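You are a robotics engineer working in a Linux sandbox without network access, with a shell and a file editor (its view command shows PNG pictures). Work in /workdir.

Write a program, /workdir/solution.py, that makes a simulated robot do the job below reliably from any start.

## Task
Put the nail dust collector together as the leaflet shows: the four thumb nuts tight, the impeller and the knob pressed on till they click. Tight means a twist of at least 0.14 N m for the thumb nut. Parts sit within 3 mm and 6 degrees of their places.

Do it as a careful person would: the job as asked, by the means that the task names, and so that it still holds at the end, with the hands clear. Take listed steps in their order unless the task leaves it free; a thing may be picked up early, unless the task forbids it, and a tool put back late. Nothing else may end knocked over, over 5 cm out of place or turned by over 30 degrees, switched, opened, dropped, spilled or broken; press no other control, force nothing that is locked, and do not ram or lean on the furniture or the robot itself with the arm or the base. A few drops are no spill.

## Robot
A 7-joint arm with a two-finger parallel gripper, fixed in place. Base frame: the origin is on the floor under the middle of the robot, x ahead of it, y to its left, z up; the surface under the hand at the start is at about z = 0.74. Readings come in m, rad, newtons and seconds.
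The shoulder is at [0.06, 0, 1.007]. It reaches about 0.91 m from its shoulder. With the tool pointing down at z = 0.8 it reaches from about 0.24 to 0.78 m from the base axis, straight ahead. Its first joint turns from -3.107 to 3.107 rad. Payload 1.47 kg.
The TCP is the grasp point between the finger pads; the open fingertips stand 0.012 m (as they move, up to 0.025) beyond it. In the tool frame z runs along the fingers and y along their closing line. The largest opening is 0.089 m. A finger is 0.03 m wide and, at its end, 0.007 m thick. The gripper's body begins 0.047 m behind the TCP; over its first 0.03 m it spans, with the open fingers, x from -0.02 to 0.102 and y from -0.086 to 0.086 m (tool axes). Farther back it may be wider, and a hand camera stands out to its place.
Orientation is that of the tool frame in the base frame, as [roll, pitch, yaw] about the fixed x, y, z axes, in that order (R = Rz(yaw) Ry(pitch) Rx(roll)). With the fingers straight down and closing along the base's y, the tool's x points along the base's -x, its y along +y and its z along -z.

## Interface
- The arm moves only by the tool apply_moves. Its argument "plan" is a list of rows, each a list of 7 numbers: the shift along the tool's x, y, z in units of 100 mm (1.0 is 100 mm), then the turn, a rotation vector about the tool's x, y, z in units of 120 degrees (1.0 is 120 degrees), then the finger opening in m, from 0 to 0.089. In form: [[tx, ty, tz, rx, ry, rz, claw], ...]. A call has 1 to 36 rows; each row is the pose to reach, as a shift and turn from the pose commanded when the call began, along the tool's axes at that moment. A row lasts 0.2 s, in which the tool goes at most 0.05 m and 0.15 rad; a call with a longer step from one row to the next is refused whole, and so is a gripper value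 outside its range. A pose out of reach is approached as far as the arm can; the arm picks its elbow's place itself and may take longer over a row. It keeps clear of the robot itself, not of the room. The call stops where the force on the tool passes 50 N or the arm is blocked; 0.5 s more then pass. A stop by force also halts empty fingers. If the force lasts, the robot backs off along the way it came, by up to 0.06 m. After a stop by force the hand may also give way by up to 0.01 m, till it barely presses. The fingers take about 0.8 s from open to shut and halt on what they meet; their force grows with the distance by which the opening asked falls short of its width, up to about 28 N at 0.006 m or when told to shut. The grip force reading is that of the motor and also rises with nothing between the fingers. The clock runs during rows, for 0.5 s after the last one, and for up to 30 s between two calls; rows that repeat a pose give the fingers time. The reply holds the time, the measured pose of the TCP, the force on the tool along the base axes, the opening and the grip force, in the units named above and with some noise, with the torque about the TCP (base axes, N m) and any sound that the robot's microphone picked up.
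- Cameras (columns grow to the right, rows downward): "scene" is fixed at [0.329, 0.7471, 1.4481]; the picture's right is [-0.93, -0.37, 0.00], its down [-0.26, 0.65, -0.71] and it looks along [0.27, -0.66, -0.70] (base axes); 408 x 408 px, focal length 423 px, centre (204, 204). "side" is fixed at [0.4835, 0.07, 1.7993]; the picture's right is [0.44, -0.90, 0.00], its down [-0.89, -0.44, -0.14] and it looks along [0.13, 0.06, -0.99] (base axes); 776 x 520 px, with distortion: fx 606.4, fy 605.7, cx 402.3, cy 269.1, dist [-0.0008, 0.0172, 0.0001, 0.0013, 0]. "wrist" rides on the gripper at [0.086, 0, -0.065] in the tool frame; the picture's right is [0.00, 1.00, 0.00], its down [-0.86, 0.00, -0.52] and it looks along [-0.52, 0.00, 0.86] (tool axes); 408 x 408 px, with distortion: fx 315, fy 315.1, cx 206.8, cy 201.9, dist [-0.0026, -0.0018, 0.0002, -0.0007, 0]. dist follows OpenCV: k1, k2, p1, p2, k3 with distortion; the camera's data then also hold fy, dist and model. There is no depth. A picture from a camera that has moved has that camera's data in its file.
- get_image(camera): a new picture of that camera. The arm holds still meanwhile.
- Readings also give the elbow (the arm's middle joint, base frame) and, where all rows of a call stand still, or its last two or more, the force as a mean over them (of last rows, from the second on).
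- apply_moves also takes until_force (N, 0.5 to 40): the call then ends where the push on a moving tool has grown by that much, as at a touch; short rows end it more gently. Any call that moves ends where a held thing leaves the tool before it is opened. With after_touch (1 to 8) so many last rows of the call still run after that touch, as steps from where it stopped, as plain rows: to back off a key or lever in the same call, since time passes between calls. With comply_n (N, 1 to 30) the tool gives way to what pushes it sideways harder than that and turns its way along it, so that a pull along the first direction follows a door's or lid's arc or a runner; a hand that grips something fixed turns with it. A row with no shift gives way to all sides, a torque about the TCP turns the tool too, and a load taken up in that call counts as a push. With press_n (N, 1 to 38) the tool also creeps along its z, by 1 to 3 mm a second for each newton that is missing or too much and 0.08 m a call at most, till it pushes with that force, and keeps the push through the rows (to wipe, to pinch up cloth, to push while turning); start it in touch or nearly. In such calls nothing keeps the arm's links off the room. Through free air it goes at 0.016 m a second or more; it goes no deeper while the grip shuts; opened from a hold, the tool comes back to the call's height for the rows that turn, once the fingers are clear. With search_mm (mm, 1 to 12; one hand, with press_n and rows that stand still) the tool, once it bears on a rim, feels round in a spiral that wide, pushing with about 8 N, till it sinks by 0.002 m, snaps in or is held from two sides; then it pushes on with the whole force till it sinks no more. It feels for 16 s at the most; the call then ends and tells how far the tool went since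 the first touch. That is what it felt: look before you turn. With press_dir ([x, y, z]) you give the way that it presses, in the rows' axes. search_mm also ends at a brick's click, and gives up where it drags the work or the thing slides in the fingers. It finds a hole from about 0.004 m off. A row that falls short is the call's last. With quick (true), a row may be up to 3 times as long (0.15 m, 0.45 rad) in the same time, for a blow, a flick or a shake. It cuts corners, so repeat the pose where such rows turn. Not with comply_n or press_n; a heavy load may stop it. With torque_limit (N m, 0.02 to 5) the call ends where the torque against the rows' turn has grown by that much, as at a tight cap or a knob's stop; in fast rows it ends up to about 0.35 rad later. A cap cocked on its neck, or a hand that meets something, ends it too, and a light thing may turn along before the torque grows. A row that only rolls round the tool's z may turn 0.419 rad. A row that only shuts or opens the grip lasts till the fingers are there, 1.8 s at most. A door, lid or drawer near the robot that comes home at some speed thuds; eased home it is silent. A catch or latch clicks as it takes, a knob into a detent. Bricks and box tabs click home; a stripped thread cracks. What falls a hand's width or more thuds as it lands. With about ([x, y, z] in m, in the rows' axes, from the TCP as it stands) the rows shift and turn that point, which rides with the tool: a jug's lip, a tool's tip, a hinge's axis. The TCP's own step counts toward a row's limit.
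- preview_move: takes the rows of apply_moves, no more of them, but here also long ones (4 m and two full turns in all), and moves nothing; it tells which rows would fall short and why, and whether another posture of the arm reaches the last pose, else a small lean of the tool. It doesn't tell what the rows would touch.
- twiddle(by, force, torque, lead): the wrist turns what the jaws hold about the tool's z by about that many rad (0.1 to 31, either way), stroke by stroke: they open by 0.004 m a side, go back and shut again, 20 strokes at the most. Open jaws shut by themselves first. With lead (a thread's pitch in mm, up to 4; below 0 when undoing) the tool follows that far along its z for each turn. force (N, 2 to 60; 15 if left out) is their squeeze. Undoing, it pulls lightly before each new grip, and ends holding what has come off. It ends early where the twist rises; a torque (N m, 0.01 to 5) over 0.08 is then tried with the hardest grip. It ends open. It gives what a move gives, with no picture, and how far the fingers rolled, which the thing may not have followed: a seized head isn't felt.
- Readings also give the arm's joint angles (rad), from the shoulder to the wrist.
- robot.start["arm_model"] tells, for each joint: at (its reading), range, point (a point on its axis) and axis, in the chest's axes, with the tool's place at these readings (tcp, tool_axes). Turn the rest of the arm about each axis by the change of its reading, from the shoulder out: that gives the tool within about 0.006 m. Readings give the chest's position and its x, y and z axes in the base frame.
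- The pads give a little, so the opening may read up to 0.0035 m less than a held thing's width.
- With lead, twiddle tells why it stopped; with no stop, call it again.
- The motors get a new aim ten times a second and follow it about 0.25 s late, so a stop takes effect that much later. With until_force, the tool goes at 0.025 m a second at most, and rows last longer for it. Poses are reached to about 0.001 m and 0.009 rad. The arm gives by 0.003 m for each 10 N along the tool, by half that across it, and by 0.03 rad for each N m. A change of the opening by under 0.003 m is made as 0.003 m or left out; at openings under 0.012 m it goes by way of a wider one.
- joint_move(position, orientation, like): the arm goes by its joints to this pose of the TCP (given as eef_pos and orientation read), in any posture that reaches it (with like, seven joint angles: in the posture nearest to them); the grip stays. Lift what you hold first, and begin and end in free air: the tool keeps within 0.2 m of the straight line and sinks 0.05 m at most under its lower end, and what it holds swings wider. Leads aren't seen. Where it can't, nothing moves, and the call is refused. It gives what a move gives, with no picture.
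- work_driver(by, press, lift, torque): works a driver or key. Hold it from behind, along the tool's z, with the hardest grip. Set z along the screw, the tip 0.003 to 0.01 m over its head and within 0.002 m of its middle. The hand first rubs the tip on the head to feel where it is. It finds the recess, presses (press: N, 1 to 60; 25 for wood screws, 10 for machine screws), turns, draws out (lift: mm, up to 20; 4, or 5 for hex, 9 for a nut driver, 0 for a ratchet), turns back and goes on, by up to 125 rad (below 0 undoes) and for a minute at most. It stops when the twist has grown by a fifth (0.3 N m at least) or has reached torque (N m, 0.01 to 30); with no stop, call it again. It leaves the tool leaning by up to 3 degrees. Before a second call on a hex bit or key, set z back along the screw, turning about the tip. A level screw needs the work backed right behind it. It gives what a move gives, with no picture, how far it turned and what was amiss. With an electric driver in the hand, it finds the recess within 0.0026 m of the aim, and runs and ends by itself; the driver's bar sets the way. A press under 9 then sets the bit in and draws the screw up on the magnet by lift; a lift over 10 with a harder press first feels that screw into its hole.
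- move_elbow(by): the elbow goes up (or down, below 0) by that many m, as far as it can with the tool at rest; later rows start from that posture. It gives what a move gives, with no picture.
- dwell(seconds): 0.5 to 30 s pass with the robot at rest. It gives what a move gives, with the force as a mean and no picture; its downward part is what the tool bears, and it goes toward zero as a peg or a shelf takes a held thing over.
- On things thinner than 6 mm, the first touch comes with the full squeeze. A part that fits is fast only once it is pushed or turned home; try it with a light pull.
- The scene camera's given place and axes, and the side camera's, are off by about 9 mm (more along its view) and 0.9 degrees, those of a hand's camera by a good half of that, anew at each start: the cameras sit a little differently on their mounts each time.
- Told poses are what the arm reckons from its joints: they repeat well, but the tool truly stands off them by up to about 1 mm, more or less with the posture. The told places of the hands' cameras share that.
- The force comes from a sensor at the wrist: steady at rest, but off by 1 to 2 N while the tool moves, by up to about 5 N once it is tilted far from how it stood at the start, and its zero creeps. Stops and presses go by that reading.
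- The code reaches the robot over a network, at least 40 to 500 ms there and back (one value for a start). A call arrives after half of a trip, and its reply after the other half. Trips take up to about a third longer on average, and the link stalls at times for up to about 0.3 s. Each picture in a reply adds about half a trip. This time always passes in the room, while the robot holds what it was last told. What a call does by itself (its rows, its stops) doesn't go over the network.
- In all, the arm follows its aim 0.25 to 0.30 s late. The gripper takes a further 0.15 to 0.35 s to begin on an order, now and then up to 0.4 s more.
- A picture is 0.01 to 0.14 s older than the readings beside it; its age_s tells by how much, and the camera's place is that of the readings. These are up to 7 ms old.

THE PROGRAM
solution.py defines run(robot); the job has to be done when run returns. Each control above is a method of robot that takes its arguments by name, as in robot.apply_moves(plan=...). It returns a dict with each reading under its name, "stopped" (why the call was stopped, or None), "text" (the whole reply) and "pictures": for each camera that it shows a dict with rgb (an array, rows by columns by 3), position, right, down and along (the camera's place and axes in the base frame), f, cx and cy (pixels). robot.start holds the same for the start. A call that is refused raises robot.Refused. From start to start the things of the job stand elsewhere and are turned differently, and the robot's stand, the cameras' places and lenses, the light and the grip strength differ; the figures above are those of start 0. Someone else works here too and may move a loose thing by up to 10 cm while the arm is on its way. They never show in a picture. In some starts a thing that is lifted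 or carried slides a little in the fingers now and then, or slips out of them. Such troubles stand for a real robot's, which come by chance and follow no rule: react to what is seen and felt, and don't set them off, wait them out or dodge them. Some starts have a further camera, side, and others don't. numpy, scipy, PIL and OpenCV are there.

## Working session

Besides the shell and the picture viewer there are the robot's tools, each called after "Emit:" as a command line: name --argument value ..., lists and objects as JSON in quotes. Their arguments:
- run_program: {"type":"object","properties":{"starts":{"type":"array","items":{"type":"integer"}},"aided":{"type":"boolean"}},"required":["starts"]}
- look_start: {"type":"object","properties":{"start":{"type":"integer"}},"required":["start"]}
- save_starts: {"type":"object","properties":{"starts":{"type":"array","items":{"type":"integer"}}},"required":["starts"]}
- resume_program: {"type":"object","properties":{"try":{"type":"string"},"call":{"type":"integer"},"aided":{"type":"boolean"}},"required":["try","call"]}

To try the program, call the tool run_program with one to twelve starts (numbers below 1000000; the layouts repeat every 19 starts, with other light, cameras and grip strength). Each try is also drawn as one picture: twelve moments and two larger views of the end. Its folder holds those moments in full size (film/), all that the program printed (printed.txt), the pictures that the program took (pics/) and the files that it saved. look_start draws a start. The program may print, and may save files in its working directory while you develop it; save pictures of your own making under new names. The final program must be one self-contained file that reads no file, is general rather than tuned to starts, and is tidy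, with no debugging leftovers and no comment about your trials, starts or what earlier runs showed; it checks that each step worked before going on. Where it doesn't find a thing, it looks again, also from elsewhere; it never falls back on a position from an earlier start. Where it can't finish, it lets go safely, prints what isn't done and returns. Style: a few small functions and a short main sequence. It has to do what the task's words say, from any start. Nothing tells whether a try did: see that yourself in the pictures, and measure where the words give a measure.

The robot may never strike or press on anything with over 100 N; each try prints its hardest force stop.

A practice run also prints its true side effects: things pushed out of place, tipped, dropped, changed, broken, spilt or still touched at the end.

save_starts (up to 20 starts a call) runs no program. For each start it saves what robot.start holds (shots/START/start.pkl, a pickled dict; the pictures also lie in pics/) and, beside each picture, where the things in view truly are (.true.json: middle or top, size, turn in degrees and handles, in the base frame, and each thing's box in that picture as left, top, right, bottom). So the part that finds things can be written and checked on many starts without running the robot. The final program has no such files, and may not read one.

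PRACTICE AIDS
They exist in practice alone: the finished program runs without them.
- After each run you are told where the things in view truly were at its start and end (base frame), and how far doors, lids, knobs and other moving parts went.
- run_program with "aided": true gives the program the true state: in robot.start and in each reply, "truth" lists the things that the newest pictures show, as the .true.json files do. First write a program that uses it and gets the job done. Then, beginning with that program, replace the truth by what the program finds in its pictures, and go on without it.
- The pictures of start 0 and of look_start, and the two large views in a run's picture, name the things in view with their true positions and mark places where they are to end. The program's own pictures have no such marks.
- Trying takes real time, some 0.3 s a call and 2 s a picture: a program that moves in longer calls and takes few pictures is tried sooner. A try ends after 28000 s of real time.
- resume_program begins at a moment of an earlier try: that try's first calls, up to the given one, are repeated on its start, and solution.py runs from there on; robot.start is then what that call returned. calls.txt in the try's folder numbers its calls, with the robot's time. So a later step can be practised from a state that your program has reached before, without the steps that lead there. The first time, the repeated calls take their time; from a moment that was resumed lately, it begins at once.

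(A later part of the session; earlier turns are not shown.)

```bash
cd /workdir && cat src/a_geometry.py src/b_parts.py src/c_hand.py
```

```text
"""Assembles the nail dust collector: sleeves, fan frame, thumb nuts, impeller, cover, filter, grille, knob."""
from dataclasses import dataclass
from functools import lru_cache
from itertools import product

import cv2
import numpy as np
from scipy.optimize import least_squares
from scipy.spatial.transform import Rotation

MM = 0.001
DEG = np.pi / 180
UP = np.array([0.0, 0.0, 1.0])
FINGERS_DOWN = np.diag([1.0, -1.0, -1.0, 1.0])
inverse = np.linalg.inv
norm = np.linalg.norm


class Trouble(Exception):
    """A step did not go as planned."""


# ---------------------------------------------------------------- poses

def pose(xyz=(0, 0, 0), yaw=0.0, lean=0.0):
    """A 4 x 4 pose whose x axis has the given heading and is raised by lean."""
    result = np.eye(4)
    result[:3, :3] = Rotation.from_euler("ZY", [yaw, -lean]).as_matrix()
    result[:3, 3] = xyz
    return result


def nudge(step):
    """The pose of a shift and a rotation vector."""
    result = pose(step[:3])
    result[:3, :3] = Rotation.from_rotvec(step[3:]).as_matrix()
    return result


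def gap(start, end):
    """The shift and rotation vector from one pose to another, in the axes of the first."""
    between = inverse(start) @ end
    return np.r_[between[:3, 3], Rotation.from_matrix(between[:3, :3]).as_rotvec()]


def raised(where, height):
    return pose((0, 0, height)) @ where


def swung(where, axis, angle):
    """The pose turned about the upright through a point."""
    return pose(axis, angle) @ pose(-axis) @ where


def apply(where, points):
    return points @ where[:3, :3].T + where[:3, 3]


def heading(where):
    return np.arctan2(where[1, 0], where[0, 0])


def tilt(where):
    return np.arccos(min(1.0, abs(where[2, 2])))


def wrap(angle, period=2 * np.pi):
    return (angle + period / 2) % period - period / 2


def unit(vector):
    return vector / np.maximum(norm(vector, axis=-1, keepdims=True), 1e-9)



# ---------------------------------------------------------------- shapes

@dataclass
class Prism:
    """An upright cylinder (half is its radius) or box (half its two sides), in mm."""
    half: tuple
    low: float = -np.inf
    high: float = np.inf
    at: tuple = (0, 0)

    def distance(self, points):
        u, v, z = points[..., 0] - self.at[0], points[..., 1] - self.at[1], points[..., 2]
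        if len(self.half) == 1:
            side = np.hypot(u, v) - self.half[0]
        else:
            side = np.maximum(abs(u) - self.half[0], abs(v) - self.half[1])
        return np.maximum(side, np.maximum(self.low - z, z - self.high))

    def rims(self, face):
        """Points round both rims, and the way out at each; an open end has its rim at 0 or at face."""
        if len(self.half) == 1:
            angles = np.linspace(0, 2 * np.pi, int(14 + 1.4 * self.half[0]), endpoint=False)
            out = np.c_[np.cos(angles), np.sin(angles)]
            plan = out * self.half
        else:
            plan, out = [], []
            for axis, sign in product((0, 1), (-1, 1)):
                for along in np.linspace(-1, 1, int(self.half[1 - axis] / 3) + 2):
                    out.append(np.roll([sign, 0], axis))
                    plan.append(np.roll([sign, along], axis) * self.half)
        levels = np.nan_to_num([self.low, self.high], neginf=0, posinf=face)
        points = np.vstack([np.c_[np.add(plan, self.at), np.full(len(plan), z)] for z in levels])
        return points, np.tile(np.c_[out, np.zeros(len(out))], (2, 1))


class Hole(Prism):
    """A prism that is cut out of those before it."""


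class Bulk(Prism):
    """A prism that stands for something without plain edges."""


@dataclass
class Tint:
    """A colour and its spread: logarithms of red to green, of blue to green and of green, less the board's."""
    middle: tuple
    spread: tuple

    def likeness(self, tones):
        return np.exp(-0.5 * (((tones - np.float32(self.middle)) / np.float32(self.spread)) ** 2).sum(axis=-1))


class Shape:
    """A body of prisms, with points on its hull and on its sharp level edges."""

    def __init__(self, prisms):
        self.prisms, self.face = prisms, prisms[0].high * MM
        rims = [(type(prism), *prism.rims(prisms[0].high)) for prism in prisms]
        self.hull = np.vstack([points for sort, points, _ in rims if sort is not Hole]) * MM
        self.height, self.radius = self.hull[:, 2].max(), norm(self.hull[:, :2], axis=1).max()
        points, out = map(np.vstack, zip(*(rim for sort, *rim in rims if sort is not Bulk)))
        filled = sum(self.distance((points + 0.2 * (a * out + b * UP)) * MM) < 0 for a, b in product((-1, 1), (-1, 1)))
        self.edges, self.tangents = points[filled % 2 == 1] * MM, np.cross(UP, out[filled % 2 == 1])

    def distance(self, points):
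        """How far points lie outside the body."""
        points, result = points / MM, np.inf
        for prism in self.prisms:
            own = prism.distance(points)
            result = np.maximum(result, -own) if type(prism) is Hole else np.minimum(result, own)
        return result * MM


class Kind(Shape):
    """One kind of part. Its frame lies in its foot; it looks the same after a turn by period (0: any)."""

    def __init__(self, name, count, tint, period, prisms, holds=()):
        super().__init__(prisms)
        self.name, self.count, self.tint, self.period, self.holds = name, count, tint, period, holds


@dataclass
class Hold:
    """Where a part can be gripped: the fingers' lowest place (mm), their heading and the width between them."""
    place: tuple
    turn: float
    width: float
    cost: float = 0.0


@dataclass(eq=False)
class Part:
    kind: Shape
    pose: np.ndarray

    @property
    def middle(self):
        return apply(self.pose, UP * self.kind.height / 2)

    @property
    def hull(self):
        return apply(self.pose, self.kind.hull)

    def distance(self, points):
        return self.kind.distance(apply(inverse(self.pose), points))

    def clearance(self, others):
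        """The narrowest gap to any of the others."""
        own = self.hull
        low, high = own.min(axis=0) - 20 * MM, own.max(axis=0) + 20 * MM
        near = [other for other in others if all((other.hull.max(axis=0) > low) & (other.hull.min(axis=0) < high))]
        return min([20 * MM] + [min(self.distance(other.hull).min(), other.distance(own).min()) for other in near])


# ---------------------------------------------------------------- the parts (x to the right, y to the back)

CORNERS = [(u * 41.25, v * 41.25) for v in (1, -1) for u in (-1, 1)]
FAN, SPINDLE = (-18, 0), (70, -30)
STUDS = [(FAN[0] + u, v) for u, v in CORNERS]
COPPER = Tint((0.42, 0.0, 0.1), (0.12, 0.08, 0.8))


def pin(low, high, at=(0, 0)):
    return [Bulk((2.7,), low, high - 1.5, at), Prism((1.8,), high - 3, high, at)]


BASE = Kind("base", 1, Tint((0.16, 0.14, 0.15), (0.06, 0.06, 0.35)), 2 * np.pi, [
    Prism((88.2, 73.2), 17, 20.2), Bulk((89.5, 74.5), 0, 18.5), Prism((91.2, 76.2), 12, 17.1),
    Prism((94.5, 79.5), 1.5, 11), Prism((15.7, 34.7), 21, 33.6, (66, 0)), *sum((pin(20, 68, at) for at in STUDS), [])])
SLEEVE = Kind("sleeve", 4, Tint((-0.5, 0.6, -0.2), (0.25, 0.2, 0.8)), 0, [
    Prism((8,), 0, 12), Hole((3.3,))], [Hold((0, 0, 1.8), 0, 16)])
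FRAME = Kind("fan frame", 1, Tint((0.15, 0.12, -1.1), (0.1, 0.1, 0.5)), np.pi / 2, [
    Prism((46,), 0, 25), *(Prism((7.2,), 0, 25, at) for at in CORNERS),
    *(Bulk((5,), 0, 25, (0.84 * u, 0.84 * v)) for u, v in CORNERS), Hole((42.8,)),
    *(Hole((3.3,), at=at) for at in CORNERS), Bulk((16,), 0, 4), Prism((15.3,), 0, 7.5), *pin(7.5, 19)],
    [Hold((43.2, 0, 7), side * np.pi / 2, 6) for side in (-1, 1)])
NUT = Kind("thumb nut", 4, Tint((0.4, -0.9, 0.0), (0.2, 0.45, 1.0)), 0, [
    Prism((11.1,), 0, 12), Hole((3.1,))], [Hold((0, 0, 2.2), 0, 23)])
IMPELLER = Kind("impeller", 1, Tint((0.82, -0.28, -0.1), (0.17, 0.15, 0.8)), 0, [
    Bulk((40,), 0, 14), Prism((15.9,), 0, 26.3)], [Hold((0, 0, 16.5), 0, 32)])
COVER = Kind("cover", 1, Tint((0.17, 0.08, 0.65), (0.06, 0.05, 0.3)), 2 * np.pi, [
    Prism((94.8, 79.8), 0, 91.6), Hole((61.8, 61.8), low=63, at=FAN),
    Hole((52.6, 52.6), high=63, at=FAN), Hole((92, 77), high=61), *pin(91, 102.5, SPINDLE)],
    [Hold((u, v, 68), turn + flip, width, cost) for flip in (0, np.pi) for u, v, turn, width, cost in (
        (69.5, 0, np.pi / 2, 51, 0), (-87.5, 0, np.pi / 2, 15, 3), (0, 71, 0, 18, 1), (0, -71, 0, 18, 1))])
FILTER = Kind("filter", 1, Tint((-0.15, 0.3, -0.5), (0.15, 0.1, 0.6)), np.pi, [
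    Prism((60.9, 60.9), 0.4, 19.7), *(Hole((27.1, 57.1), at=(u, 0)) for u in (-30.1, 30.1)), Bulk((58, 58), 0, 7)],
    [Hold((0, 0, 9), np.pi / 2, 6), *(Hold((30, 59, 9), flip, 4, 20) for flip in (0, np.pi))])
GRILLE = Kind("grille", 1, COPPER, np.pi, [
    Prism((60.7, 60.7), 3, 5.6), *(Hole((26.3, 55.3), at=(u, 0)) for u in (-29.1, 29.1)), Bulk((56, 56), 0, 5),
    *(Prism((56, 1.8), 4, 5.6, (0, v)) for v in (-24, 24)), Bulk((3, 16), 5, 20)], [Hold((0, 0, 7.6), np.pi / 2, 6)])
KNOB = Kind("knob", 1, COPPER, 0, [Prism((11.4,), 0, 16)], [Hold((0, 0, 3), 0, 24)])
KINDS = [BASE, COVER, FILTER, GRILLE, FRAME, IMPELLER, SLEEVE, NUT, KNOB]


# ---------------------------------------------------------------- the robot's build

SHOULDER = np.array([0.06, 0.0, 1.007])
UPPER_ARM, FOREARM = 0.2977, 0.3512
WIDE_OPEN = 0.089
PAD = 15 * MM
LENS, SIGHT = np.array([0.086, 0.0, -0.065]), np.array([-0.517, 0.0, 0.856])


def fingertip(opening):
    """How far the fingertips stand beyond the TCP."""
    return np.interp(opening, [0, 0.016, 0.03, 0.05, 0.07, 0.089], [24.2, 25.1, 24.9, 22.7, 18.8, 12.3]) * MM


def fingers(opening):
    """Boxes round both fingers and their knuckles, in the tool's frame."""
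    tip = fingertip(opening) / MM
    return [Prism((wide, thick / 2), tip - back, tip - front, (0, side * (opening / MM + thick) / 2))
            for side in (-1, 1) for wide, thick, front, back in ((15, 7, 0, 14), (15, 14, 14, 42), (18, 41, 42, 95))]


@lru_cache
def hand(opening):
    return Shape(fingers(opening) + [Prism((22, 55), -77, -47), Prism((37, 55), -150, -77),
                                     Prism((9, 20), -150, -95, (-46, 0)), Prism((28, 20), -105, -47, (88, 0))])


def grip_pose(hold, lean):
    """The tool in the part's frame; a leaning tool grips with the low corners of its fingertips."""
    inward = min(PAD, 1.7 * MM / max(np.sin(lean), 1e-6))
    place = np.multiply(hold.place, MM) + UP * inward * np.sin(lean)
    return pose(place, hold.turn, lean) @ FINGERS_DOWN @ pose((PAD - inward, 0, -fingertip(hold.width * MM)))


def azimuth(point):
    return np.arctan2(point[1] - SHOULDER[1], point[0] - SHOULDER[0])


def posture(tool):
    """Joint angles for a tool pose with the elbow up, and the reach that is left over."""
    along = tool[:3, 2]
    flange = tool[:3, 3] - 0.247 * along - SHOULDER
    forearm = unit(flange)
    for _ in range(8):
        outward = unit(forearm - (forearm @ along) * along)
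        wrist = flange - 0.076 * outward
        swing = np.arctan2(wrist[1], wrist[0])
        bend = np.arccos(np.clip((wrist @ wrist - UPPER_ARM ** 2 - FOREARM ** 2) / (2 * UPPER_ARM * FOREARM), -1, 1))
        lift = np.arctan2(norm(wrist[:2]), wrist[2]) - 0.1773
        lift -= np.arctan2(FOREARM * np.sin(bend), UPPER_ARM + FOREARM * np.cos(bend))
        forearm = pose(yaw=swing, lean=np.pi / 2 - lift - bend - 0.4)[:3, 0]
    across, hinge = pose(yaw=swing)[:3, 1], np.cross(forearm, along)
    joints = [swing, lift, 0.0, bend + 0.4,
              np.arctan2(np.cross(across, hinge) @ forearm, across @ hinge),
              np.arccos(np.clip(forearm @ along, -1, 1)),
              np.arctan2(np.cross(outward, tool[:3, 0]) @ along, outward @ tool[:3, 0])]
    return np.array(joints), UPPER_ARM + FOREARM - norm(wrist)


def reachable(tool, spare=8 * MM):
    """Whether the arm gets there well clear of its limits and of a stretched wrist."""
    joints, left = posture(tool)
    return left > spare and joints[3] < 2.9 and abs(joints[4]) < 1.9 and joints[5] > 0.3 and abs(joints[6]) < 2.7
```

```bash
cd /workdir && cat src/d_vision.py src/e_arm.py
```

```text
# ---------------------------------------------------------------- seeing

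class View:
    """A picture with its camera; mount corrects the camera's given place."""

    def __init__(self, picture, mount=np.eye(4), tool=None, opening=0.0):
        self.told = pose(picture["position"])
        self.told[:3, :3] = Rotation.from_matrix(np.c_[picture["right"], picture["down"], picture["along"]]).as_matrix()
        self.camera = self.told @ mount
        self.focus = np.array([picture["f"], picture.get("fy", picture["f"])])
        self.centre = np.array([picture["cx"], picture["cy"]])
        self.dist = picture.get("dist", np.zeros(5))
        rgb = cv2.GaussianBlur(picture["rgb"].astype(np.float32), (0, 0), 0.6)
        red, green, blue = np.log(rgb + 4).transpose(2, 0, 1)
        self.tones = np.dstack([red - green, blue - green, green])
        self.slopes = [cv2.Scharr(rgb, -1, *way) / 32 for way in ((1, 0), (0, 1))]
        self.clear = np.ones(rgb.shape[:2], np.float32)
        for box in fingers(opening) if tool is not None else ():
            corners = self.project(apply(tool, box.rims(0)[0] * MM))
            cv2.fillConvexPoly(self.clear, cv2.convexHull(corners.round().astype(np.int32)), 0)
        self.clear = cv2.erode(self.clear, np.ones((7, 7)), borderValue=0)

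    def project(self, points):
        local = apply(inverse(self.camera), points)
        flat = np.clip(local[..., :2] / np.maximum(local[..., 2:], 0.01), -1.5, 1.5)
        k1, k2, p1, p2 = self.dist[:4]
        square = (flat ** 2).sum(axis=-1, keepdims=True)
        scale = 1 + k1 * square + k2 * square ** 2 + 2 * (flat @ [[p2], [p1]])
        return (flat * scale + square * [p2, p1]) * self.focus + self.centre

    def sees(self, points, parts):
        """Which points lie in the picture with no finger and no part before them."""
        seen = sample(self.clear, self.project(points)[None])[0] > 0.9
        steps = np.r_[0.8, 1.6, np.arange(3, 30, 2), np.arange(30, 140, 4)] * MM
        rays = points[:, None] + unit(self.camera[:3, 3] - points)[:, None] * steps[:, None]
        for part in parts:
            near = (norm(rays - part.middle, axis=-1) < part.kind.radius + part.kind.height / 2) & seen[:, None]
            inside = np.zeros_like(near)
            inside[near] = part.distance(rays[near]) < -0.1 * MM
            seen &= ~inside.any(axis=1)
        return seen


def sample(image, pixels):
    return cv2.remap(image, pixels.astype(np.float32), None, cv2.INTER_LINEAR)


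def edge_strips(part, view, others, motions, reach):
    """Across each visible edge point: how edge-like the picture is, and how far each motion shifts the point."""
    points, tangents = apply(part.pose, part.kind.edges), part.kind.tangents @ part.pose[:3, :3].T
    seen = view.sees(points, [part] + others)
    points, tangents = points[seen], tangents[seen]
    if not len(points):
        return np.zeros((0, len(reach))), np.zeros((0, len(motions)))
    pixels = view.project(points)
    along = unit(view.project(points + tangents * MM) - pixels)
    across = along[:, ::-1] * (1, -1)
    shifts = [((view.project(apply(motion, points)) - pixels) * across).sum(axis=1) for motion in motions]
    strips = pixels[:, None] + across[:, None] * reach[:, None]
    slopes = np.stack([sum(sample(slope, strips + along[:, None] * k) for k in (-1.5, 0, 1.5)) / 3
                       for slope in view.slopes], axis=-1)
    strength = norm(np.einsum("nsck,nk->nsc", slopes, across), axis=2)
    strength -= norm(np.einsum("nsck,nk->nsc", slopes, along), axis=2)
    return np.maximum(strength, 0) * sample(view.clear, strips), np.transpose(shifts)


def edge_peaks(strength, reach):
    """Where in the strips the edges lie, to a fraction of a pixel, and how much each counts."""
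    before, after = np.roll(strength, 1, axis=1), np.roll(strength, -1, axis=1)
    peak = (strength > before) & (strength >= after) & (strength > 1.2)
    places = reach + 0.25 * (after - before) / np.maximum(2 * strength - before - after, 1e-9)
    return places, peak * strength / (strength + 3)


def fit(part, views, others, spread, axes=np.eye(4)):
    """Lays the part's edges on those in the views and tells which share of them was met.

    spread is how far the part may be off along and about the given axes, in mm and degrees."""
    frame = pose(part.middle) @ pose(-axes[:3, 3]) @ axes
    spread = np.multiply(spread, [MM] * 3 + [DEG] * 3)
    start, state, reach = part.pose, np.zeros(6), np.arange(-30, 30.1, 0.5)
    draws = np.random.default_rng(0).normal(size=(1500, 6))

    def motion(amounts):
        return frame @ nudge(amounts * spread) @ inverse(frame)

    for scale in (1.0, 0.3, 0.0):
        small = [motion(state + 0.01 * step) @ inverse(motion(state)) for step in np.eye(6)]
        strength, shifts = map(np.vstack, zip(*(edge_strips(part, view, others, small, reach) for view in views)))
        if len(shifts) < 12:
            part.pose = start
            return 0.0
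        shifts, rows = shifts * 100, np.arange(len(shifts))
        places, weights = edge_peaks(strength, reach)
        if scale:
            blur = max(0.8, 0.25 * scale * np.median(norm(shifts, axis=1)))
            near = np.max([np.roll(weights, k, axis=1) * np.exp(-k * k / (8 * blur ** 2)) for k in range(-16, 17)], axis=0)
            trials = draws * scale
            columns = np.clip((trials @ shifts.T - reach[0]) * 2 + 0.5, 0, len(reach) - 1).astype(int)
            step = trials[np.argmax(near[rows, columns].mean(axis=1) - 0.004 * ((state + trials) ** 2).sum(axis=1))]
        else:
            step = np.zeros(6)
            for blur in (1.5, 1.5, 1.0, 1.0, 0.7, 0.7, 0.7):
                near = weights * np.exp(-0.5 * ((places - (shifts @ step)[:, None]) / blur) ** 2)
                pull = shifts.T * near.max(axis=1)
                step = np.linalg.solve(pull @ shifts + np.eye(6), pull @ places[rows, near.argmax(axis=1)] - state)
        state = state + step
        part.pose = motion(state) @ start
    return np.mean(near.max(axis=1) > 0.15)


def table_map(centre, half, cell):
    """A grid of points at the centre's height."""
    x, y = np.meshgrid(*(np.arange(-size, size + cell / 2, cell) for size in half), indexing="ij")
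    return np.dstack([x, y, 0 * x]) + centre


def find_board(views, centre, half):
    """Two opposite corners of the green board, and its tones."""
    grid, cells, tones = table_map(centre, half, 5 * MM), [], []
    for view in views:
        pixels = view.project(grid)
        tone, seen = sample(view.tones, pixels), sample(view.clear, pixels) > 0.9
        green = cv2.medianBlur(-tone[..., :2].mean(axis=2), 5)
        mask = seen & (green > 0.075) & (green < 0.25) & (abs(tone[..., 0] - tone[..., 1]) < 0.25)
        mask = cv2.morphologyEx(mask.astype(np.uint8), cv2.MORPH_OPEN, np.ones((5, 5))) > 0
        cells.append(grid[mask])
        tones.append(tone[mask])
    if sum(map(len, cells)) < 500:
        raise Trouble("the work board is not in sight")
    return np.percentile(np.vstack(cells), [0.3, 99.7], axis=0), np.median(np.vstack(tones), axis=0)


def likely_poses(kind, views, board_tones, centre, half, count):
    """The poses on the board at which the kind's colour fills its upper face and ends there, with their scores."""
    cell = 2 * MM
    grid = table_map(centre, half, cell)
    likeness, seen = 0, 0
    for view in views:
        pixels = view.project(grid + UP * kind.face)
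        clear = sample(view.clear, pixels)
        likeness, seen = likeness + clear * kind.tint.likeness(sample(view.tones, pixels) - board_tones), seen + clear
    likeness = (likeness / (seen + 0.01)).astype(np.float32)
    patch = table_map(UP * kind.face, [np.ceil(kind.radius / cell + 5) * cell] * 2, cell)
    found = []
    for yaw in np.arange(0, kind.period or 0.01, 5 * DEG):
        turned = apply(pose(yaw=-yaw), patch)
        face = (kind.distance(turned - UP * MM) < 0) & (kind.distance(turned + UP * MM) > 0)
        border = (cv2.dilate(face.astype(np.uint8), np.ones((9, 9))) > 0) & ~face
        score = cv2.filter2D(likeness, -1, face / face.sum() - 0.6 * border / border.sum(), borderType=0)
        peaks = np.argwhere((score == cv2.dilate(score, np.ones((9, 9)))) & (score > 0.08))
        found += [(score[i, j], pose(grid[i, j], yaw)) for i, j in peaks]
    kept = []
    for score, where in sorted(found, key=lambda entry: -entry[0]):
        if len(kept) < count and not any(norm(step[:3]) < 15 * MM and abs(wrap(step[5], kind.period or 1)) < 20 * DEG
                                         for step in (gap(other, where) for _, other in kept)):
            kept.append((score, where))
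    return kept


def recognise(kind, views, others, board_tones, centre, half):
    """The parts of a kind that lie about the centre, the surest first."""
    found, loose = [], 1 if kind.period else 0
    for colour, where in likely_poses(kind, views, board_tones, centre, half, kind.count + 3):
        part = Part(kind, where)
        if all(other.distance(where[:3, 3] + 3 * MM * UP) > 0 for other in others):
            found.append((fit(part, views, others, (3, 3, 0.7, 1.5 * loose, 1.5 * loose, 3 * loose)) + colour / 2, part))
    sure = []
    for score, part in sorted(found, key=lambda entry: -entry[0]):
        if score > 0.8 and all(norm(part.middle - other.middle) > 1.5 * kind.radius for other in sure):
            sure.append(part)
    return sure


def sight_marks(views, board_tones, centre, half):
    """The tops of the sleeves and nuts: their rough places, and each one's pixel in each view."""
    marks, sightings = [], []
    for view, kind in product(views, (SLEEVE, NUT)):
        for part in recognise(kind, [view], [], board_tones, centre, half):
            top = apply(part.pose, UP * kind.face)
            if all(norm(mark - top[:2]) > 15 * MM for mark in marks):
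                marks.append(top[:2])
            sightings.append((view, np.argmin(norm(marks - top[:2], axis=1)), kind.face, view.project(top)))
    return marks, sightings


def calibrate(marks, sightings, height, doubt):
    """The camera's mount and the board's height on which all sightings agree; the views take that mount."""
    def errors(state):
        places, misses = state[7:].reshape(-1, 2), []
        for view, mark, face, pixel in sightings:
            view.camera = view.told @ nudge(state[:6])
            misses += [*view.project(np.r_[places[mark], state[6] + face]) - pixel]
        return np.r_[misses, state[:3] * 40, state[3:6] * 20, (state[6] - height) / doubt]

    state = np.r_[np.zeros(6), height, np.ravel(marks)]
    for scale in (3.0, 0.5):
        state = least_squares(errors, state, loss="cauchy", f_scale=scale, x_scale=MM).x
    if len(sightings) < len(marks) + 10 or np.median(abs(errors(state))) > 0.5:
        raise Trouble("the hand camera's place could not be measured")
    return nudge(state[:6]), state[6]


# ---------------------------------------------------------------- moving

def line(start, end, stride, turn=0.1):
    """Evenly spaced poses on the straight way."""
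    step = gap(start, end)
    count = int(max(norm(step[:3]) / stride, norm(step[3:]) / turn)) + 1
    return [start @ nudge(step * share) for share in np.arange(1, count + 1) / count]


def arc(start, end):
    """Poses on a way round the shoulder that starts and ends gently and keeps the camera off the robot's side."""
    def polar(tool):
        swing = azimuth(tool[:3, 3])
        return np.array([swing, norm((tool[:3, 3] - SHOULDER)[:2]), tool[2, 3], wrap(heading(tool) - swing)])

    first, change = polar(start), polar(end) - polar(start)
    leans = [pose(yaw=-heading(tool)) @ pose(-tool[:3, 3]) @ tool for tool in (start, end)]
    turn = gap(*leans)
    count = int(max(norm(change[:3]) / 0.028, (abs(change[0] + change[3]) + norm(turn)) / 0.09)) + 2
    poses = []
    for share in (1 - np.cos(np.linspace(0, np.pi, count + 1)[1:])) / 2:
        swing, radius, height, yaw = first + share * change
        place = [SHOULDER[0] + radius * np.cos(swing), SHOULDER[1] + radius * np.sin(swing), height]
        poses.append(pose(place, swing + yaw) @ leans[0] @ nudge(turn * share))
    return poses


class Arm:
    """The robot's controls in terms of tool poses, and its latest readings."""

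    def __init__(self, robot):
        self.robot, self.opening, self.mount, self.sounds = robot, WIDE_OPEN, np.eye(4), ""
        self.note(robot.start)

    def note(self, reply):
        self.tool = pose(reply["eef_pos"])
        self.tool[:3, :3] = Rotation.from_euler("xyz", reply["orientation"]).as_matrix()
        self.force, self.torque = np.array(reply["wrist_force"]), np.array(reply["torque"])
        self.width, self.stopped = reply["gripper_width"], reply["stopped"]
        self.sounds += str(reply.get("heard") or "")

    def follow(self, poses, **options):
        """Runs through the poses; False if that was stopped on the way."""
        for first in range(0, len(poses), 20):
            steps = [gap(self.tool, goal) / np.repeat([0.1, 120 * DEG], 3) for goal in poses[first:first + 20]]
            self.note(self.robot.apply_moves(plan=[[*map(float, step), self.opening] for step in steps], **options))
            if self.stopped:
                return False
        return True

    def glide(self, poses):
        """Runs through poses in free air."""
        if not self.follow(poses):
            raise Trouble(f"the arm was stopped: {self.stopped}")
        if norm(gap(self.tool, poses[-1])[:3]) > 6 * MM:
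            raise Trouble("a place was out of reach")

    def move(self, goal, stride=15 * MM):
        self.glide(line(self.tool, goal, stride))

    def settle(self, goal):
        """Moves to a pose and corrects what is left."""
        for _ in range(4):
            if norm(gap(self.tool, goal) * [1, 1, 1, 0.06, 0.06, 0.06]) < 0.2 * MM:
                return
            self.move(goal)

    def feel(self, goal, force, stride=2 * MM):
        """Moves towards a pose and tells whether something was touched."""
        return not self.follow(line(self.tool, goal, stride), until_force=force)

    def grip(self, opening):
        self.opening = float(np.clip(opening, 0, WIDE_OPEN))
        self.follow([self.tool])

    def rest(self):
        self.note(self.robot.dwell(seconds=0.5))

    def unfold(self, goal):
        """Goes by the joints to the posture with the elbow up and the camera away from the robot."""
        angles = Rotation.from_matrix(goal[:3, :3]).as_euler("xyz")
        self.note(self.robot.joint_move(position=goal[:3, 3].tolist(), orientation=angles.tolist(),
                                        like=posture(goal)[0].tolist()))

    def look(self):
        return View(self.robot.get_image(camera="wrist")["pictures"]["wrist"], self.mount, self.tool, self.width)
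```

```bash
cd /workdir && cat src/f_plan.py src/g_job.py dev/hooks.py dev/m1.py dev/m2.py
```

```text
# ---------------------------------------------------------------- planning

LEANS = np.array([0, 10, 18, 25, 32, 39, 46, 53]) * DEG
FINGER_ROOM = 9 * MM


def alike(kind, where):
    """All poses in which a part stands just as it does in the given one."""
    return [where @ pose(yaw=yaw) for yaw in np.arange(0, 2 * np.pi - 0.01, kind.period or 15 * DEG)]


def overhead(tool, ceiling, below=0.03):
    """The tool raised so far that what hangs below it passes over the ceiling."""
    return raised(tool, max(0.0, ceiling + below - tool[2, 3]))


def rate(tool, grip, opening, others, ceiling):
    """How good a tool pose is for gripping or letting go; -inf if it is out of reach or too tight."""
    if not (reachable(tool) and reachable(overhead(tool, ceiling, max(grip[2, 3], 0.03)), 2 * MM)):
        return -np.inf
    room = [Part(hand(opening), raised(tool, height * MM)).clearance(others) for height in (0, 5, 25)]
    if min(room) < 1.0 * MM:
        return -np.inf
    joints, left = posture(tool)
    return min(*room[1:], 6 * MM) / MM + min(left, 30 * MM) / (10 * MM) + 3 * min(joints[5], 0.7) - 0.4 * abs(joints[6])


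def plan_grip(part, seats, others, ceiling, merit=rate):
    """The best way to take a part and to put it on one of the seats: (grip, hold, its pose now, its pose then)."""
    best, best_score = None, -np.inf
    for lean, hold in product(LEANS, part.kind.holds):
        bonus = -hold.cost - lean / (5 * DEG)
        if bonus + 23 < best_score:
            continue
        grip, opening = grip_pose(hold, lean), hold.width * MM + FINGER_ROOM

        def choose(poses, judge):
            return max(((judge(where @ grip, grip, opening, others, ceiling), where) for where in poses),
                       key=lambda entry: entry[0])

        taking, now = choose(alike(part.kind, part.pose), rate)
        if taking > -np.inf:
            putting, then = choose([where for seat in seats for where in alike(part.kind, seat)], merit)
            if taking + putting + bonus > best_score:
                best, best_score = (grip, hold, now, then), taking + putting + bonus
    return best


def stroke(tool, axis, opening, others):
    """The range of turns about an upright axis through which the hand can go from this pose."""
    ends = []
    for way in (-1, 1):
        angle = 0.0
        while angle < 2 * np.pi:
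            turned = swung(tool, axis, way * (angle + 5 * DEG))
            if not reachable(turned) or Part(hand(opening), turned).clearance(others) < 1.0 * MM:
                break
            angle += 5 * DEG
        ends.append(way * angle)
    return ends


def free_spots(kind, board, others, count):
    """Poses on the board with room round them, near the robot and facing it as well as can be."""
    low, high = board
    spots = [pose(place, yaw) for place in table_map((low + high) / 2, (high - low)[:2] / 2, 25 * MM).reshape(-1, 3)
             for yaw in np.arange(0, kind.period or 0.01, 30 * DEG) - np.pi / 2]
    spots.sort(key=lambda spot: abs(norm((spot[:3, 3] - SHOULDER)[:2]) - 0.55))
    found = []
    for spot in spots:
        part = Part(kind, spot)
        inside = all(part.hull.min(axis=0)[:2] > low[:2]) and all(part.hull.max(axis=0)[:2] < high[:2])
        if inside and sum(abs(wrap(heading(other) - heading(spot))) < 0.01 for other in found) < count:
            if part.clearance(others) > 18 * MM:
                found.append(spot)
    return found


def viewpoints(target, distance, ceiling, yaws=(0, 30, -30, 60, -60), leans=(25, 12, 0, 35, 45, 55)):
    """Tool poses from which the hand camera looks at the target."""
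    for lean, yaw in product(leans, yaws):
        tool = pose(target, azimuth(target) + yaw * DEG, lean * DEG) @ FINGERS_DOWN @ pose(-LENS - SIGHT * distance)
        tool = overhead(tool, ceiling)
        if reachable(tool):
            yield tool


# ---------------------------------------------------------------- the workplace

TABLE, TABLE_HALF = np.array([0.65, 0.15, 0.745]), (0.45, 0.75)
BOARD_HALF = (0.28, 0.5)


class Bench:
    """The arm, and what is known of the board and the parts on it."""

    def __init__(self, robot):
        self.arm = Arm(robot)
        self.loose, self.built = [], []
        self.held = self.grip = self.board = self.tones = None

    @property
    def centre(self):
        return self.board.mean(axis=0)

    def others(self, part=None):
        return [other for other in self.built + self.loose if other is not part and other is not self.held]

    def ceiling(self, part=None):
        """The height above which the way is free."""
        tops = [other.hull[:, 2].max() for other in self.others(part)]
        if not any(other.kind is COVER for other in self.built + self.loose):
            tops.append(self.centre[2] + COVER.height + 10 * MM)
        return max(tops) + 12 * MM

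    def member(self, kind):
        return next((part for part in self.built if part.kind is kind), None)

    def travel(self, goal):
        """Goes up, over everything and down to the goal."""
        arm, below = self.arm, self.grip[2, 3] if self.held else 0.03
        if (above := overhead(arm.tool, self.ceiling(), below))[2, 3] > arm.tool[2, 3] + MM:
            arm.move(above)
        arm.glide(arc(arm.tool, above := overhead(goal, self.ceiling(), below)))
        if above[2, 3] > goal[2, 3] + MM:
            arm.move(goal)

    def view_of(self, target, distance, **choices):
        """A picture of the target, as a list that is empty where the arm can't look at it."""
        for tool in viewpoints(target, distance, self.ceiling(), **choices):
            self.arm.opening = WIDE_OPEN
            self.travel(tool)
            return [self.arm.look()]
        return []

    def overview(self, yaws=(0, 30, -30), shift=0.0):
        return [view for side in (-0.26, 0.0, 0.28)
                for view in self.view_of(self.centre + (shift, side, 0), 0.44, yaws=yaws)]


def get_ready(bench):
    """Finds the board, measures how the hand camera sits and finds the parts."""
    arm = bench.arm
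    bench.board, _ = find_board([View(picture) for name, picture in arm.robot.start["pictures"].items()
                                 if name != "wrist"], TABLE, TABLE_HALF)
    arm.unfold(pose((0.45, 0.15, max(1.0, arm.tool[2, 3])), azimuth((0.45, 0.15))) @ FINGERS_DOWN)
    views = bench.overview()
    bench.board, bench.tones = find_board(views, bench.centre, BOARD_HALF)
    middle = np.r_[np.median(sight_marks(views, bench.tones, bench.centre, BOARD_HALF)[0], axis=0), bench.centre[2]]
    for yaw in (130, 60, -60, -130):
        views += bench.view_of(middle, 0.29, yaws=[yaw, 0.8 * yaw], leans=(10, 0, 20, 30))
    sightings = sight_marks(views, bench.tones, bench.centre, BOARD_HALF)
    arm.mount, bench.board[:, 2] = calibrate(*sightings, bench.centre[2], 10 * MM)
    take_stock(bench, views)
    seen = bench.centre[2]
    arm.mount, bench.board[:, 2] = calibrate(*sightings, touch_board(bench), 0.05 * MM)
    for part in bench.others():
        part.pose = raised(part.pose, bench.centre[2] - seen)
        fit(part, views, bench.others(part), (1, 1, 0.3, 0, 0, 0.3 if part.kind.period else 0))


def touch_board(bench):
    """The board's height as the fingertips feel it."""
    arm = bench.arm
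    for spot in free_spots(IMPELLER, bench.board, bench.others(), 20):
        tool = pose(spot[:3, 3] + UP * fingertip(0.016), azimuth(spot[:3, 3])) @ FINGERS_DOWN
        if rate(tool, np.eye(4), 0.016, bench.others(), bench.ceiling()) > 6:
            arm.opening = 0.016
            bench.travel(raised(tool, 12 * MM))
            if arm.feel(raised(tool, -8 * MM), 3, MM):
                return arm.tool[2, 3] - fingertip(0.016)
    return bench.centre[2]


def take_stock(bench, views=()):
    """Finds the assembly and all loose parts anew, looking from more sides while something is missing."""
    views = list(views)
    for yaws, shift in (((0, 30, -30), 0.0), ((50, 30, 0), -0.07), ((-50, -30, 0), 0.05)):
        if shift or not views:
            views += bench.overview(yaws, shift)
        missing = [] if find_assembly(bench, views) else [BASE]
        bench.loose = []
        for kind in KINDS[1:]:
            if wanted := kind.count - sum(part.kind is kind for part in bench.built):
                found = recognise(kind, views, bench.others(), bench.tones, bench.centre, BOARD_HALF)[:wanted]
                bench.loose += found
                missing += [kind] * (wanted - len(found))
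        if not missing:
            return
    if BASE in missing:
        raise Trouble("the base was not found")


def find_assembly(bench, views):
    """Finds the base, or the cover once that is on it."""
    anchor = bench.member(COVER) or bench.member(BASE)
    if anchor and track(bench, anchor, views, 3) > 0.55:
        return True
    kind, level = (anchor.kind, anchor.pose[2, 3]) if anchor else (BASE, bench.centre[2])
    for part in recognise(kind, views, [], bench.tones, np.r_[bench.centre[:2], level], BOARD_HALF)[:1]:
        if anchor:
            shift_assembly(bench, part.pose @ inverse(anchor.pose))
        else:
            bench.built = [Part(BASE, pose(np.r_[part.pose[:2, 3], level], heading(part.pose)))]
        return True
    return False


def shift_assembly(bench, motion):
    for part in bench.built:
        part.pose = motion @ part.pose


def track(bench, member, views, doubt=1.0):
    """Measures a part of the assembly and moves the rest along with it; tells how well it was seen."""
    seen = Part(member.kind, member.pose)
    hiding = bench.others(member) + ([bench.held] if bench.held else [])
    share = fit(seen, views, hiding, np.multiply((1, 1, 0.3, 0, 0, 0.4), doubt))
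    if share > 0.4:
        shift_assembly(bench, seen.pose @ inverse(member.pose))
    return share


# ---------------------------------------------------------------- handling a part

def pick_up(bench, part, grip, hold):
    """Looks at the part from above, grips it and checks that it is between the fingers."""
    arm, loose = bench.arm, 1 if part.kind.period else 0
    arm.opening = WIDE_OPEN
    bench.travel(overhead(part.pose @ grip, bench.ceiling(part), max(grip[2, 3], 0.03)))
    if fit(part, [arm.look()], bench.others(part), (2, 2, 0.3, 0.5 * loose, 0.5 * loose, loose)) < 0.5:
        raise Trouble(f"the {part.kind.name} is not where it was")
    goal, depth = part.pose @ grip, part.kind.height - hold.place[2] * MM
    arm.grip(hold.width * MM + FINGER_ROOM)
    arm.move(raised(goal, depth + 8 * MM))
    arm.settle(raised(goal, depth + 8 * MM))
    if arm.feel(goal, 5, 4 * MM) and arm.tool[2, 3] > goal[2, 3] + 1.5 * MM:
        raise Trouble(f"the fingers met something at the {part.kind.name}")
    arm.grip(0)
    if abs(arm.width - hold.width * MM) > 3.5 * MM:
        raise Trouble(f"the {part.kind.name} was not gripped")
    bench.held, bench.grip = part, grip


def check_grip(bench, view):
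    """Measures how the held part sits in the fingers."""
    arm, part = bench.arm, bench.held
    part.pose = arm.tool @ inverse(bench.grip)
    wide = 1 if part.kind.period else 0
    share = fit(part, [view], [], (1.5, 0.3, 1, 0.5 * wide, 1, 0.7 * wide), arm.tool)
    if share < 0.4:
        raise Trouble(f"the {part.kind.name} has shifted in the fingers")
    bench.grip = inverse(part.pose) @ arm.tool


def let_go(bench):
    """Opens the fingers a little and draws them off upwards."""
    arm, part = bench.arm, bench.held
    part.pose, bench.held = arm.tool @ inverse(bench.grip), None
    arm.grip(arm.width + FINGER_ROOM)
    arm.move(raised(arm.tool, 30 * MM), 6 * MM)


def set_down(bench, spot):
    """Puts the held part on the board."""
    goal = spot @ bench.grip
    bench.travel(raised(goal, 15 * MM))
    bench.arm.feel(raised(goal, -6 * MM), 4)
    let_go(bench)


def fetch(bench, kind, seat, merit):
    """Takes a part so that it can go on its seat, by way of a free spot if need be; returns its pose there."""
    for _ in range(3):
        candidates = [part for part in bench.loose if part.kind is kind]
        if not candidates:
            raise Trouble(f"no {kind.name} was found")
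        candidates.sort(key=lambda part: -norm((part.middle - SHOULDER)[:2]))
        for part in candidates:
            if plan := plan_grip(part, [seat], bench.others(part), bench.ceiling(part), merit):
                grip, hold, part.pose, goal = plan
                pick_up(bench, part, grip, hold)
                return goal
        rearrange(bench, part, seat)
    raise Trouble(f"the {kind.name} could not be taken in a fitting grip")


def rearrange(bench, part, seat):
    """Moves a part to a free spot nearer the robot, turned as far as may be the way that it has to sit."""
    def merit(tool, grip, *rest):
        return rate(tool, grip, *rest) - 12 * abs(wrap(heading(tool @ inverse(grip)) - heading(seat), part.kind.period or 0.01))

    others = bench.others(part)
    plan = plan_grip(part, free_spots(part.kind, bench.board, others, 3), others, bench.ceiling(part), merit)
    if not plan:
        raise Trouble(f"the {part.kind.name} is out of reach")
    grip, hold, part.pose, spot = plan
    pick_up(bench, part, grip, hold)
    set_down(bench, spot)


PROBES = [(0, 0)] + [(ring * 0.7 * MM * np.cos(angle), ring * 0.7 * MM * np.sin(angle)) for ring in (1, 2, 3)
                     for angle in np.linspace(0, 2 * np.pi, 6 * ring, endpoint=False)]


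def insert(bench, step, goal):
    """Brings the held part down on its seat, feeling for the way in."""
    arm, carrier = bench.arm, bench.member(step.carrier)
    goal = inverse(carrier.pose) @ goal
    bench.travel(raised(carrier.pose @ goal @ bench.grip, (step.entry + 14) * MM))
    view = arm.look()
    check_grip(bench, view)
    track(bench, carrier, [view])
    for offset in PROBES:
        seated = pose((*offset, 0)) @ carrier.pose @ goal @ bench.grip
        arm.settle(raised(seated, (step.entry + 1.5) * MM))
        arm.feel(raised(seated, -1.5 * MM), 3)
        if arm.tool[2, 3] - seated[2, 3] < (step.entry - 2.5) * MM:
            return seated
        arm.move(raised(arm.tool, 2 * MM))
    raise Trouble(f"the {step.kind.name} does not go on")


@dataclass
class Step:
    """A part, the part that carries it, its seat on that (mm) and how far above the seat the two first meet."""
    kind: Kind
    carrier: Kind
    seat: tuple
    entry: float


STEPS = [*(Step(SLEEVE, BASE, (*at, 20), 48) for at in STUDS),
         Step(FRAME, BASE, (*FAN, 32), 36),
         *(Step(NUT, BASE, (*at, 57), 11) for at in STUDS),
         Step(IMPELLER, FRAME, (0, 0, 8.5), 10.5),
         Step(COVER, BASE, (0, 0, 12), 8),
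         Step(FILTER, COVER, (*FAN, 64), 28),
         Step(GRILLE, COVER, (*FAN, 84), 8),
         Step(KNOB, COVER, (*SPINDLE, 93), 10)]


def assemble(bench, step):
    seat = bench.member(step.carrier).pose @ pose(np.multiply(step.seat, MM))
    goal = fetch(bench, step.kind, seat, rate)
    part = bench.held
    seated = insert(bench, step, goal)
    let_go(bench)
    bench.loose.remove(part)
    bench.built.append(part)


# ================================================================ DEV HOOKS
import pickle, time, traceback, os
class Spy:
    def __init__(s, r): s.r = r; s.start = r.start; s.Refused = r.Refused; s.n = 0; s.log = []; s.last = r.start; s.truth = None; s.verbose = False; s.f = open('calls.log', 'w')
    def __getattr__(s, name):
        def call(**kw):
            o = getattr(s.r, name)(**kw); s.n += 1
            if name == 'get_image':
                p = dict(o['pictures'][kw['camera']]); p['p'] = np.array(s.last['eef_pos']); p['R'] = Rotation.from_euler('xyz', s.last['orientation']).as_matrix()
                p['o'] = {'gripper_width': s.last['gripper_width']}; p['truth'] = s.truth = o.get('truth'); p['name'] = f"c{s.n}"; s.log.append(p)
                print(s.n, 'PIC', len(s.log) - 1, file=s.f)
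            elif name != 'preview_move':
                s.last = o
                extra = [l[:150] for l in o['text'].split('\n') if l.split(':')[0] not in ('t','eef_pos','orientation','wrist_force','torque','gripper_width','grip_force','joint angles','elbow','chest position','chest axes',"joints allow a turn about the tool's z of",'truth')]
                k = {a: (np.round(b, 3).tolist() if a != 'plan' else len(b)) for a, b in kw.items()}
                line = f"{s.n} {name[:5]} {k} t={o['t']} p={o['eef_pos']} o={o['orientation']} F={o['wrist_force']} T={o['torque']} w={o['gripper_width']} q={o['joint angles']} " + ' / '.join(extra)
                print(line, file=s.f); s.f.flush()
                if s.verbose: print(line)
            return o
        return call
KD = dict(base=BASE,sleeve=SLEEVE,frame=FRAME,nut=NUT,impeller=IMPELLER,cover=COVER,filter=FILTER,grille=GRILLE,knob=KNOB)
def err(spy, part):
    T = [t for t in spy.truth or [] if any(n in t['name'] and k is part.kind for n, k in KD.items())]
    if not T: return ''
    t = min(T, key=lambda t: norm(t['centre'] - part.middle))
    return f"truth{t['centre']} y{t['yaw']} t{t['tilt']}"
_fit = fit
TRACE = [False]
def fit(part, views, others, spread, axes=np.eye(4)):
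    p0 = part.pose; m0 = part.middle; s = _fit(part, views, others, spread, axes)
    if TRACE[0] and len(views) == 1:
        d = Rotation.from_matrix(part.pose[:3, :3] @ p0[:3, :3].T).as_rotvec() @ axes[:3, :3]
        print(f"   fit#{len(SPY.log)-1} {part.kind.name[:5]} {s:.2f} d={np.round((part.middle - m0) @ axes[:3,:3] * 1000, 1).tolist()} r={np.round(d / DEG, 1).tolist()} at={np.round(part.middle, 4).tolist()}", err(SPY, part))
        SPY.log[-1].setdefault('fits', []).append((part.kind.name, part.pose))
    return s
def dump(bench, tag):
    pk = lambda L: [(p.kind.name, p.pose) for p in L]
    pickle.dump(dict(loose=pk(bench.loose), built=pk(bench.built), board=bench.board, tones=bench.tones, mount=bench.arm.mount, opening=bench.arm.opening,
                     held=bench.loose.index(bench.held) if bench.held else None, grip=bench.grip), open(f'state_{tag}.pkl', 'wb'))
    print(f'== {tag} call {SPY.n} t={SPY.last["t"]} real={time.time() - T0:.0f}')
def restore(bench, d):
    N = {k.name: k for k in KINDS}; up = lambda L: [Part(N[n], np.array(T)) for n, T in L]
    bench.loose, bench.built, bench.board, bench.tones, bench.arm.mount, bench.arm.opening = up(d['loose']), up(d['built']), d['board'], d['tones'], d['mount'], d['opening']
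    bench.held = None if d['held'] is None else bench.loose[d['held']]; bench.grip = d['grip']
def begin(robot):
    global SPY, T0
    T0 = time.time(); SPY = Spy(robot)
    if 'eef_pos' not in robot.start: SPY.start = SPY.last = robot.dwell(seconds=.5)
    return Bench(SPY)
def run(robot):
    bench = begin(robot)
    try: dev_main(bench)
    except Exception: traceback.print_exc(limit=-4); print(traceback.format_exc(limit=-4))
    finally: pickle.dump(SPY.log, open('log.pkl', 'wb')); print('end call', SPY.n, 'real', round(time.time() - T0))
def dev_main(bench):
    get_ready(bench); TRACE[0] = True
    print(np.round(bench.board, 4).tolist(), [p.kind.name[:3] for p in bench.others()], np.round(gap(np.eye(4), bench.arm.mount) * 1000, 1))
    dump(bench, 'r')
    for i, step in enumerate(STEPS[:5]):
        assemble(bench, step); dump(bench, i)
def dev_main(bench):
    arm = bench.arm; r = SPY
    T = pose((.70, .2, .95), .26, 10 * DEG) @ FINGERS_DOWN
    arm.unfold(T)
    cmd = arm.tool.copy()
    def go(d, n=1, hold=0, **kw):
        nonlocal cmd
        new = pose(np.multiply(d, MM)) @ cmd
        rows = [[*map(float, gap(cmd, p) / np.repeat([.1, 120 * DEG], 3)), .089] for p in [cmd @ nudge(gap(cmd, new) * k / n) for k in range(1, n + 1)] + [new] * hold]
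        arm.note(r.apply_moves(plan=rows, **kw)); cmd = new
        print(d, n, hold, np.round((arm.tool - cmd)[:3, 3] * 1000, 1), np.round(gap(cmd, arm.tool)[3:] * 1000).astype(int), r.last['joint angles'])
    go((0,0,-10), 2); go((0,0,-10), 2); go((0,0,0)); go((0,0,-5))
    for d in (.2, .2, .2, -.2, -.2, -.2, 1, -1): go((d, 0, 0))
    for d in (.2, .2, .2, -.2, -.2, -.2, 1, -1): go((0, d, 0))
    go((0,0,-5)); go((0,0,5)); go((0,0,-5)); go((.3,.3,-5)); go((-.3,-.3,-5)); go((0,0,-5), 1, 5); go((0,0,-10), 5, until_force=3); go((0,0,-10), 5, until_force=3)
```

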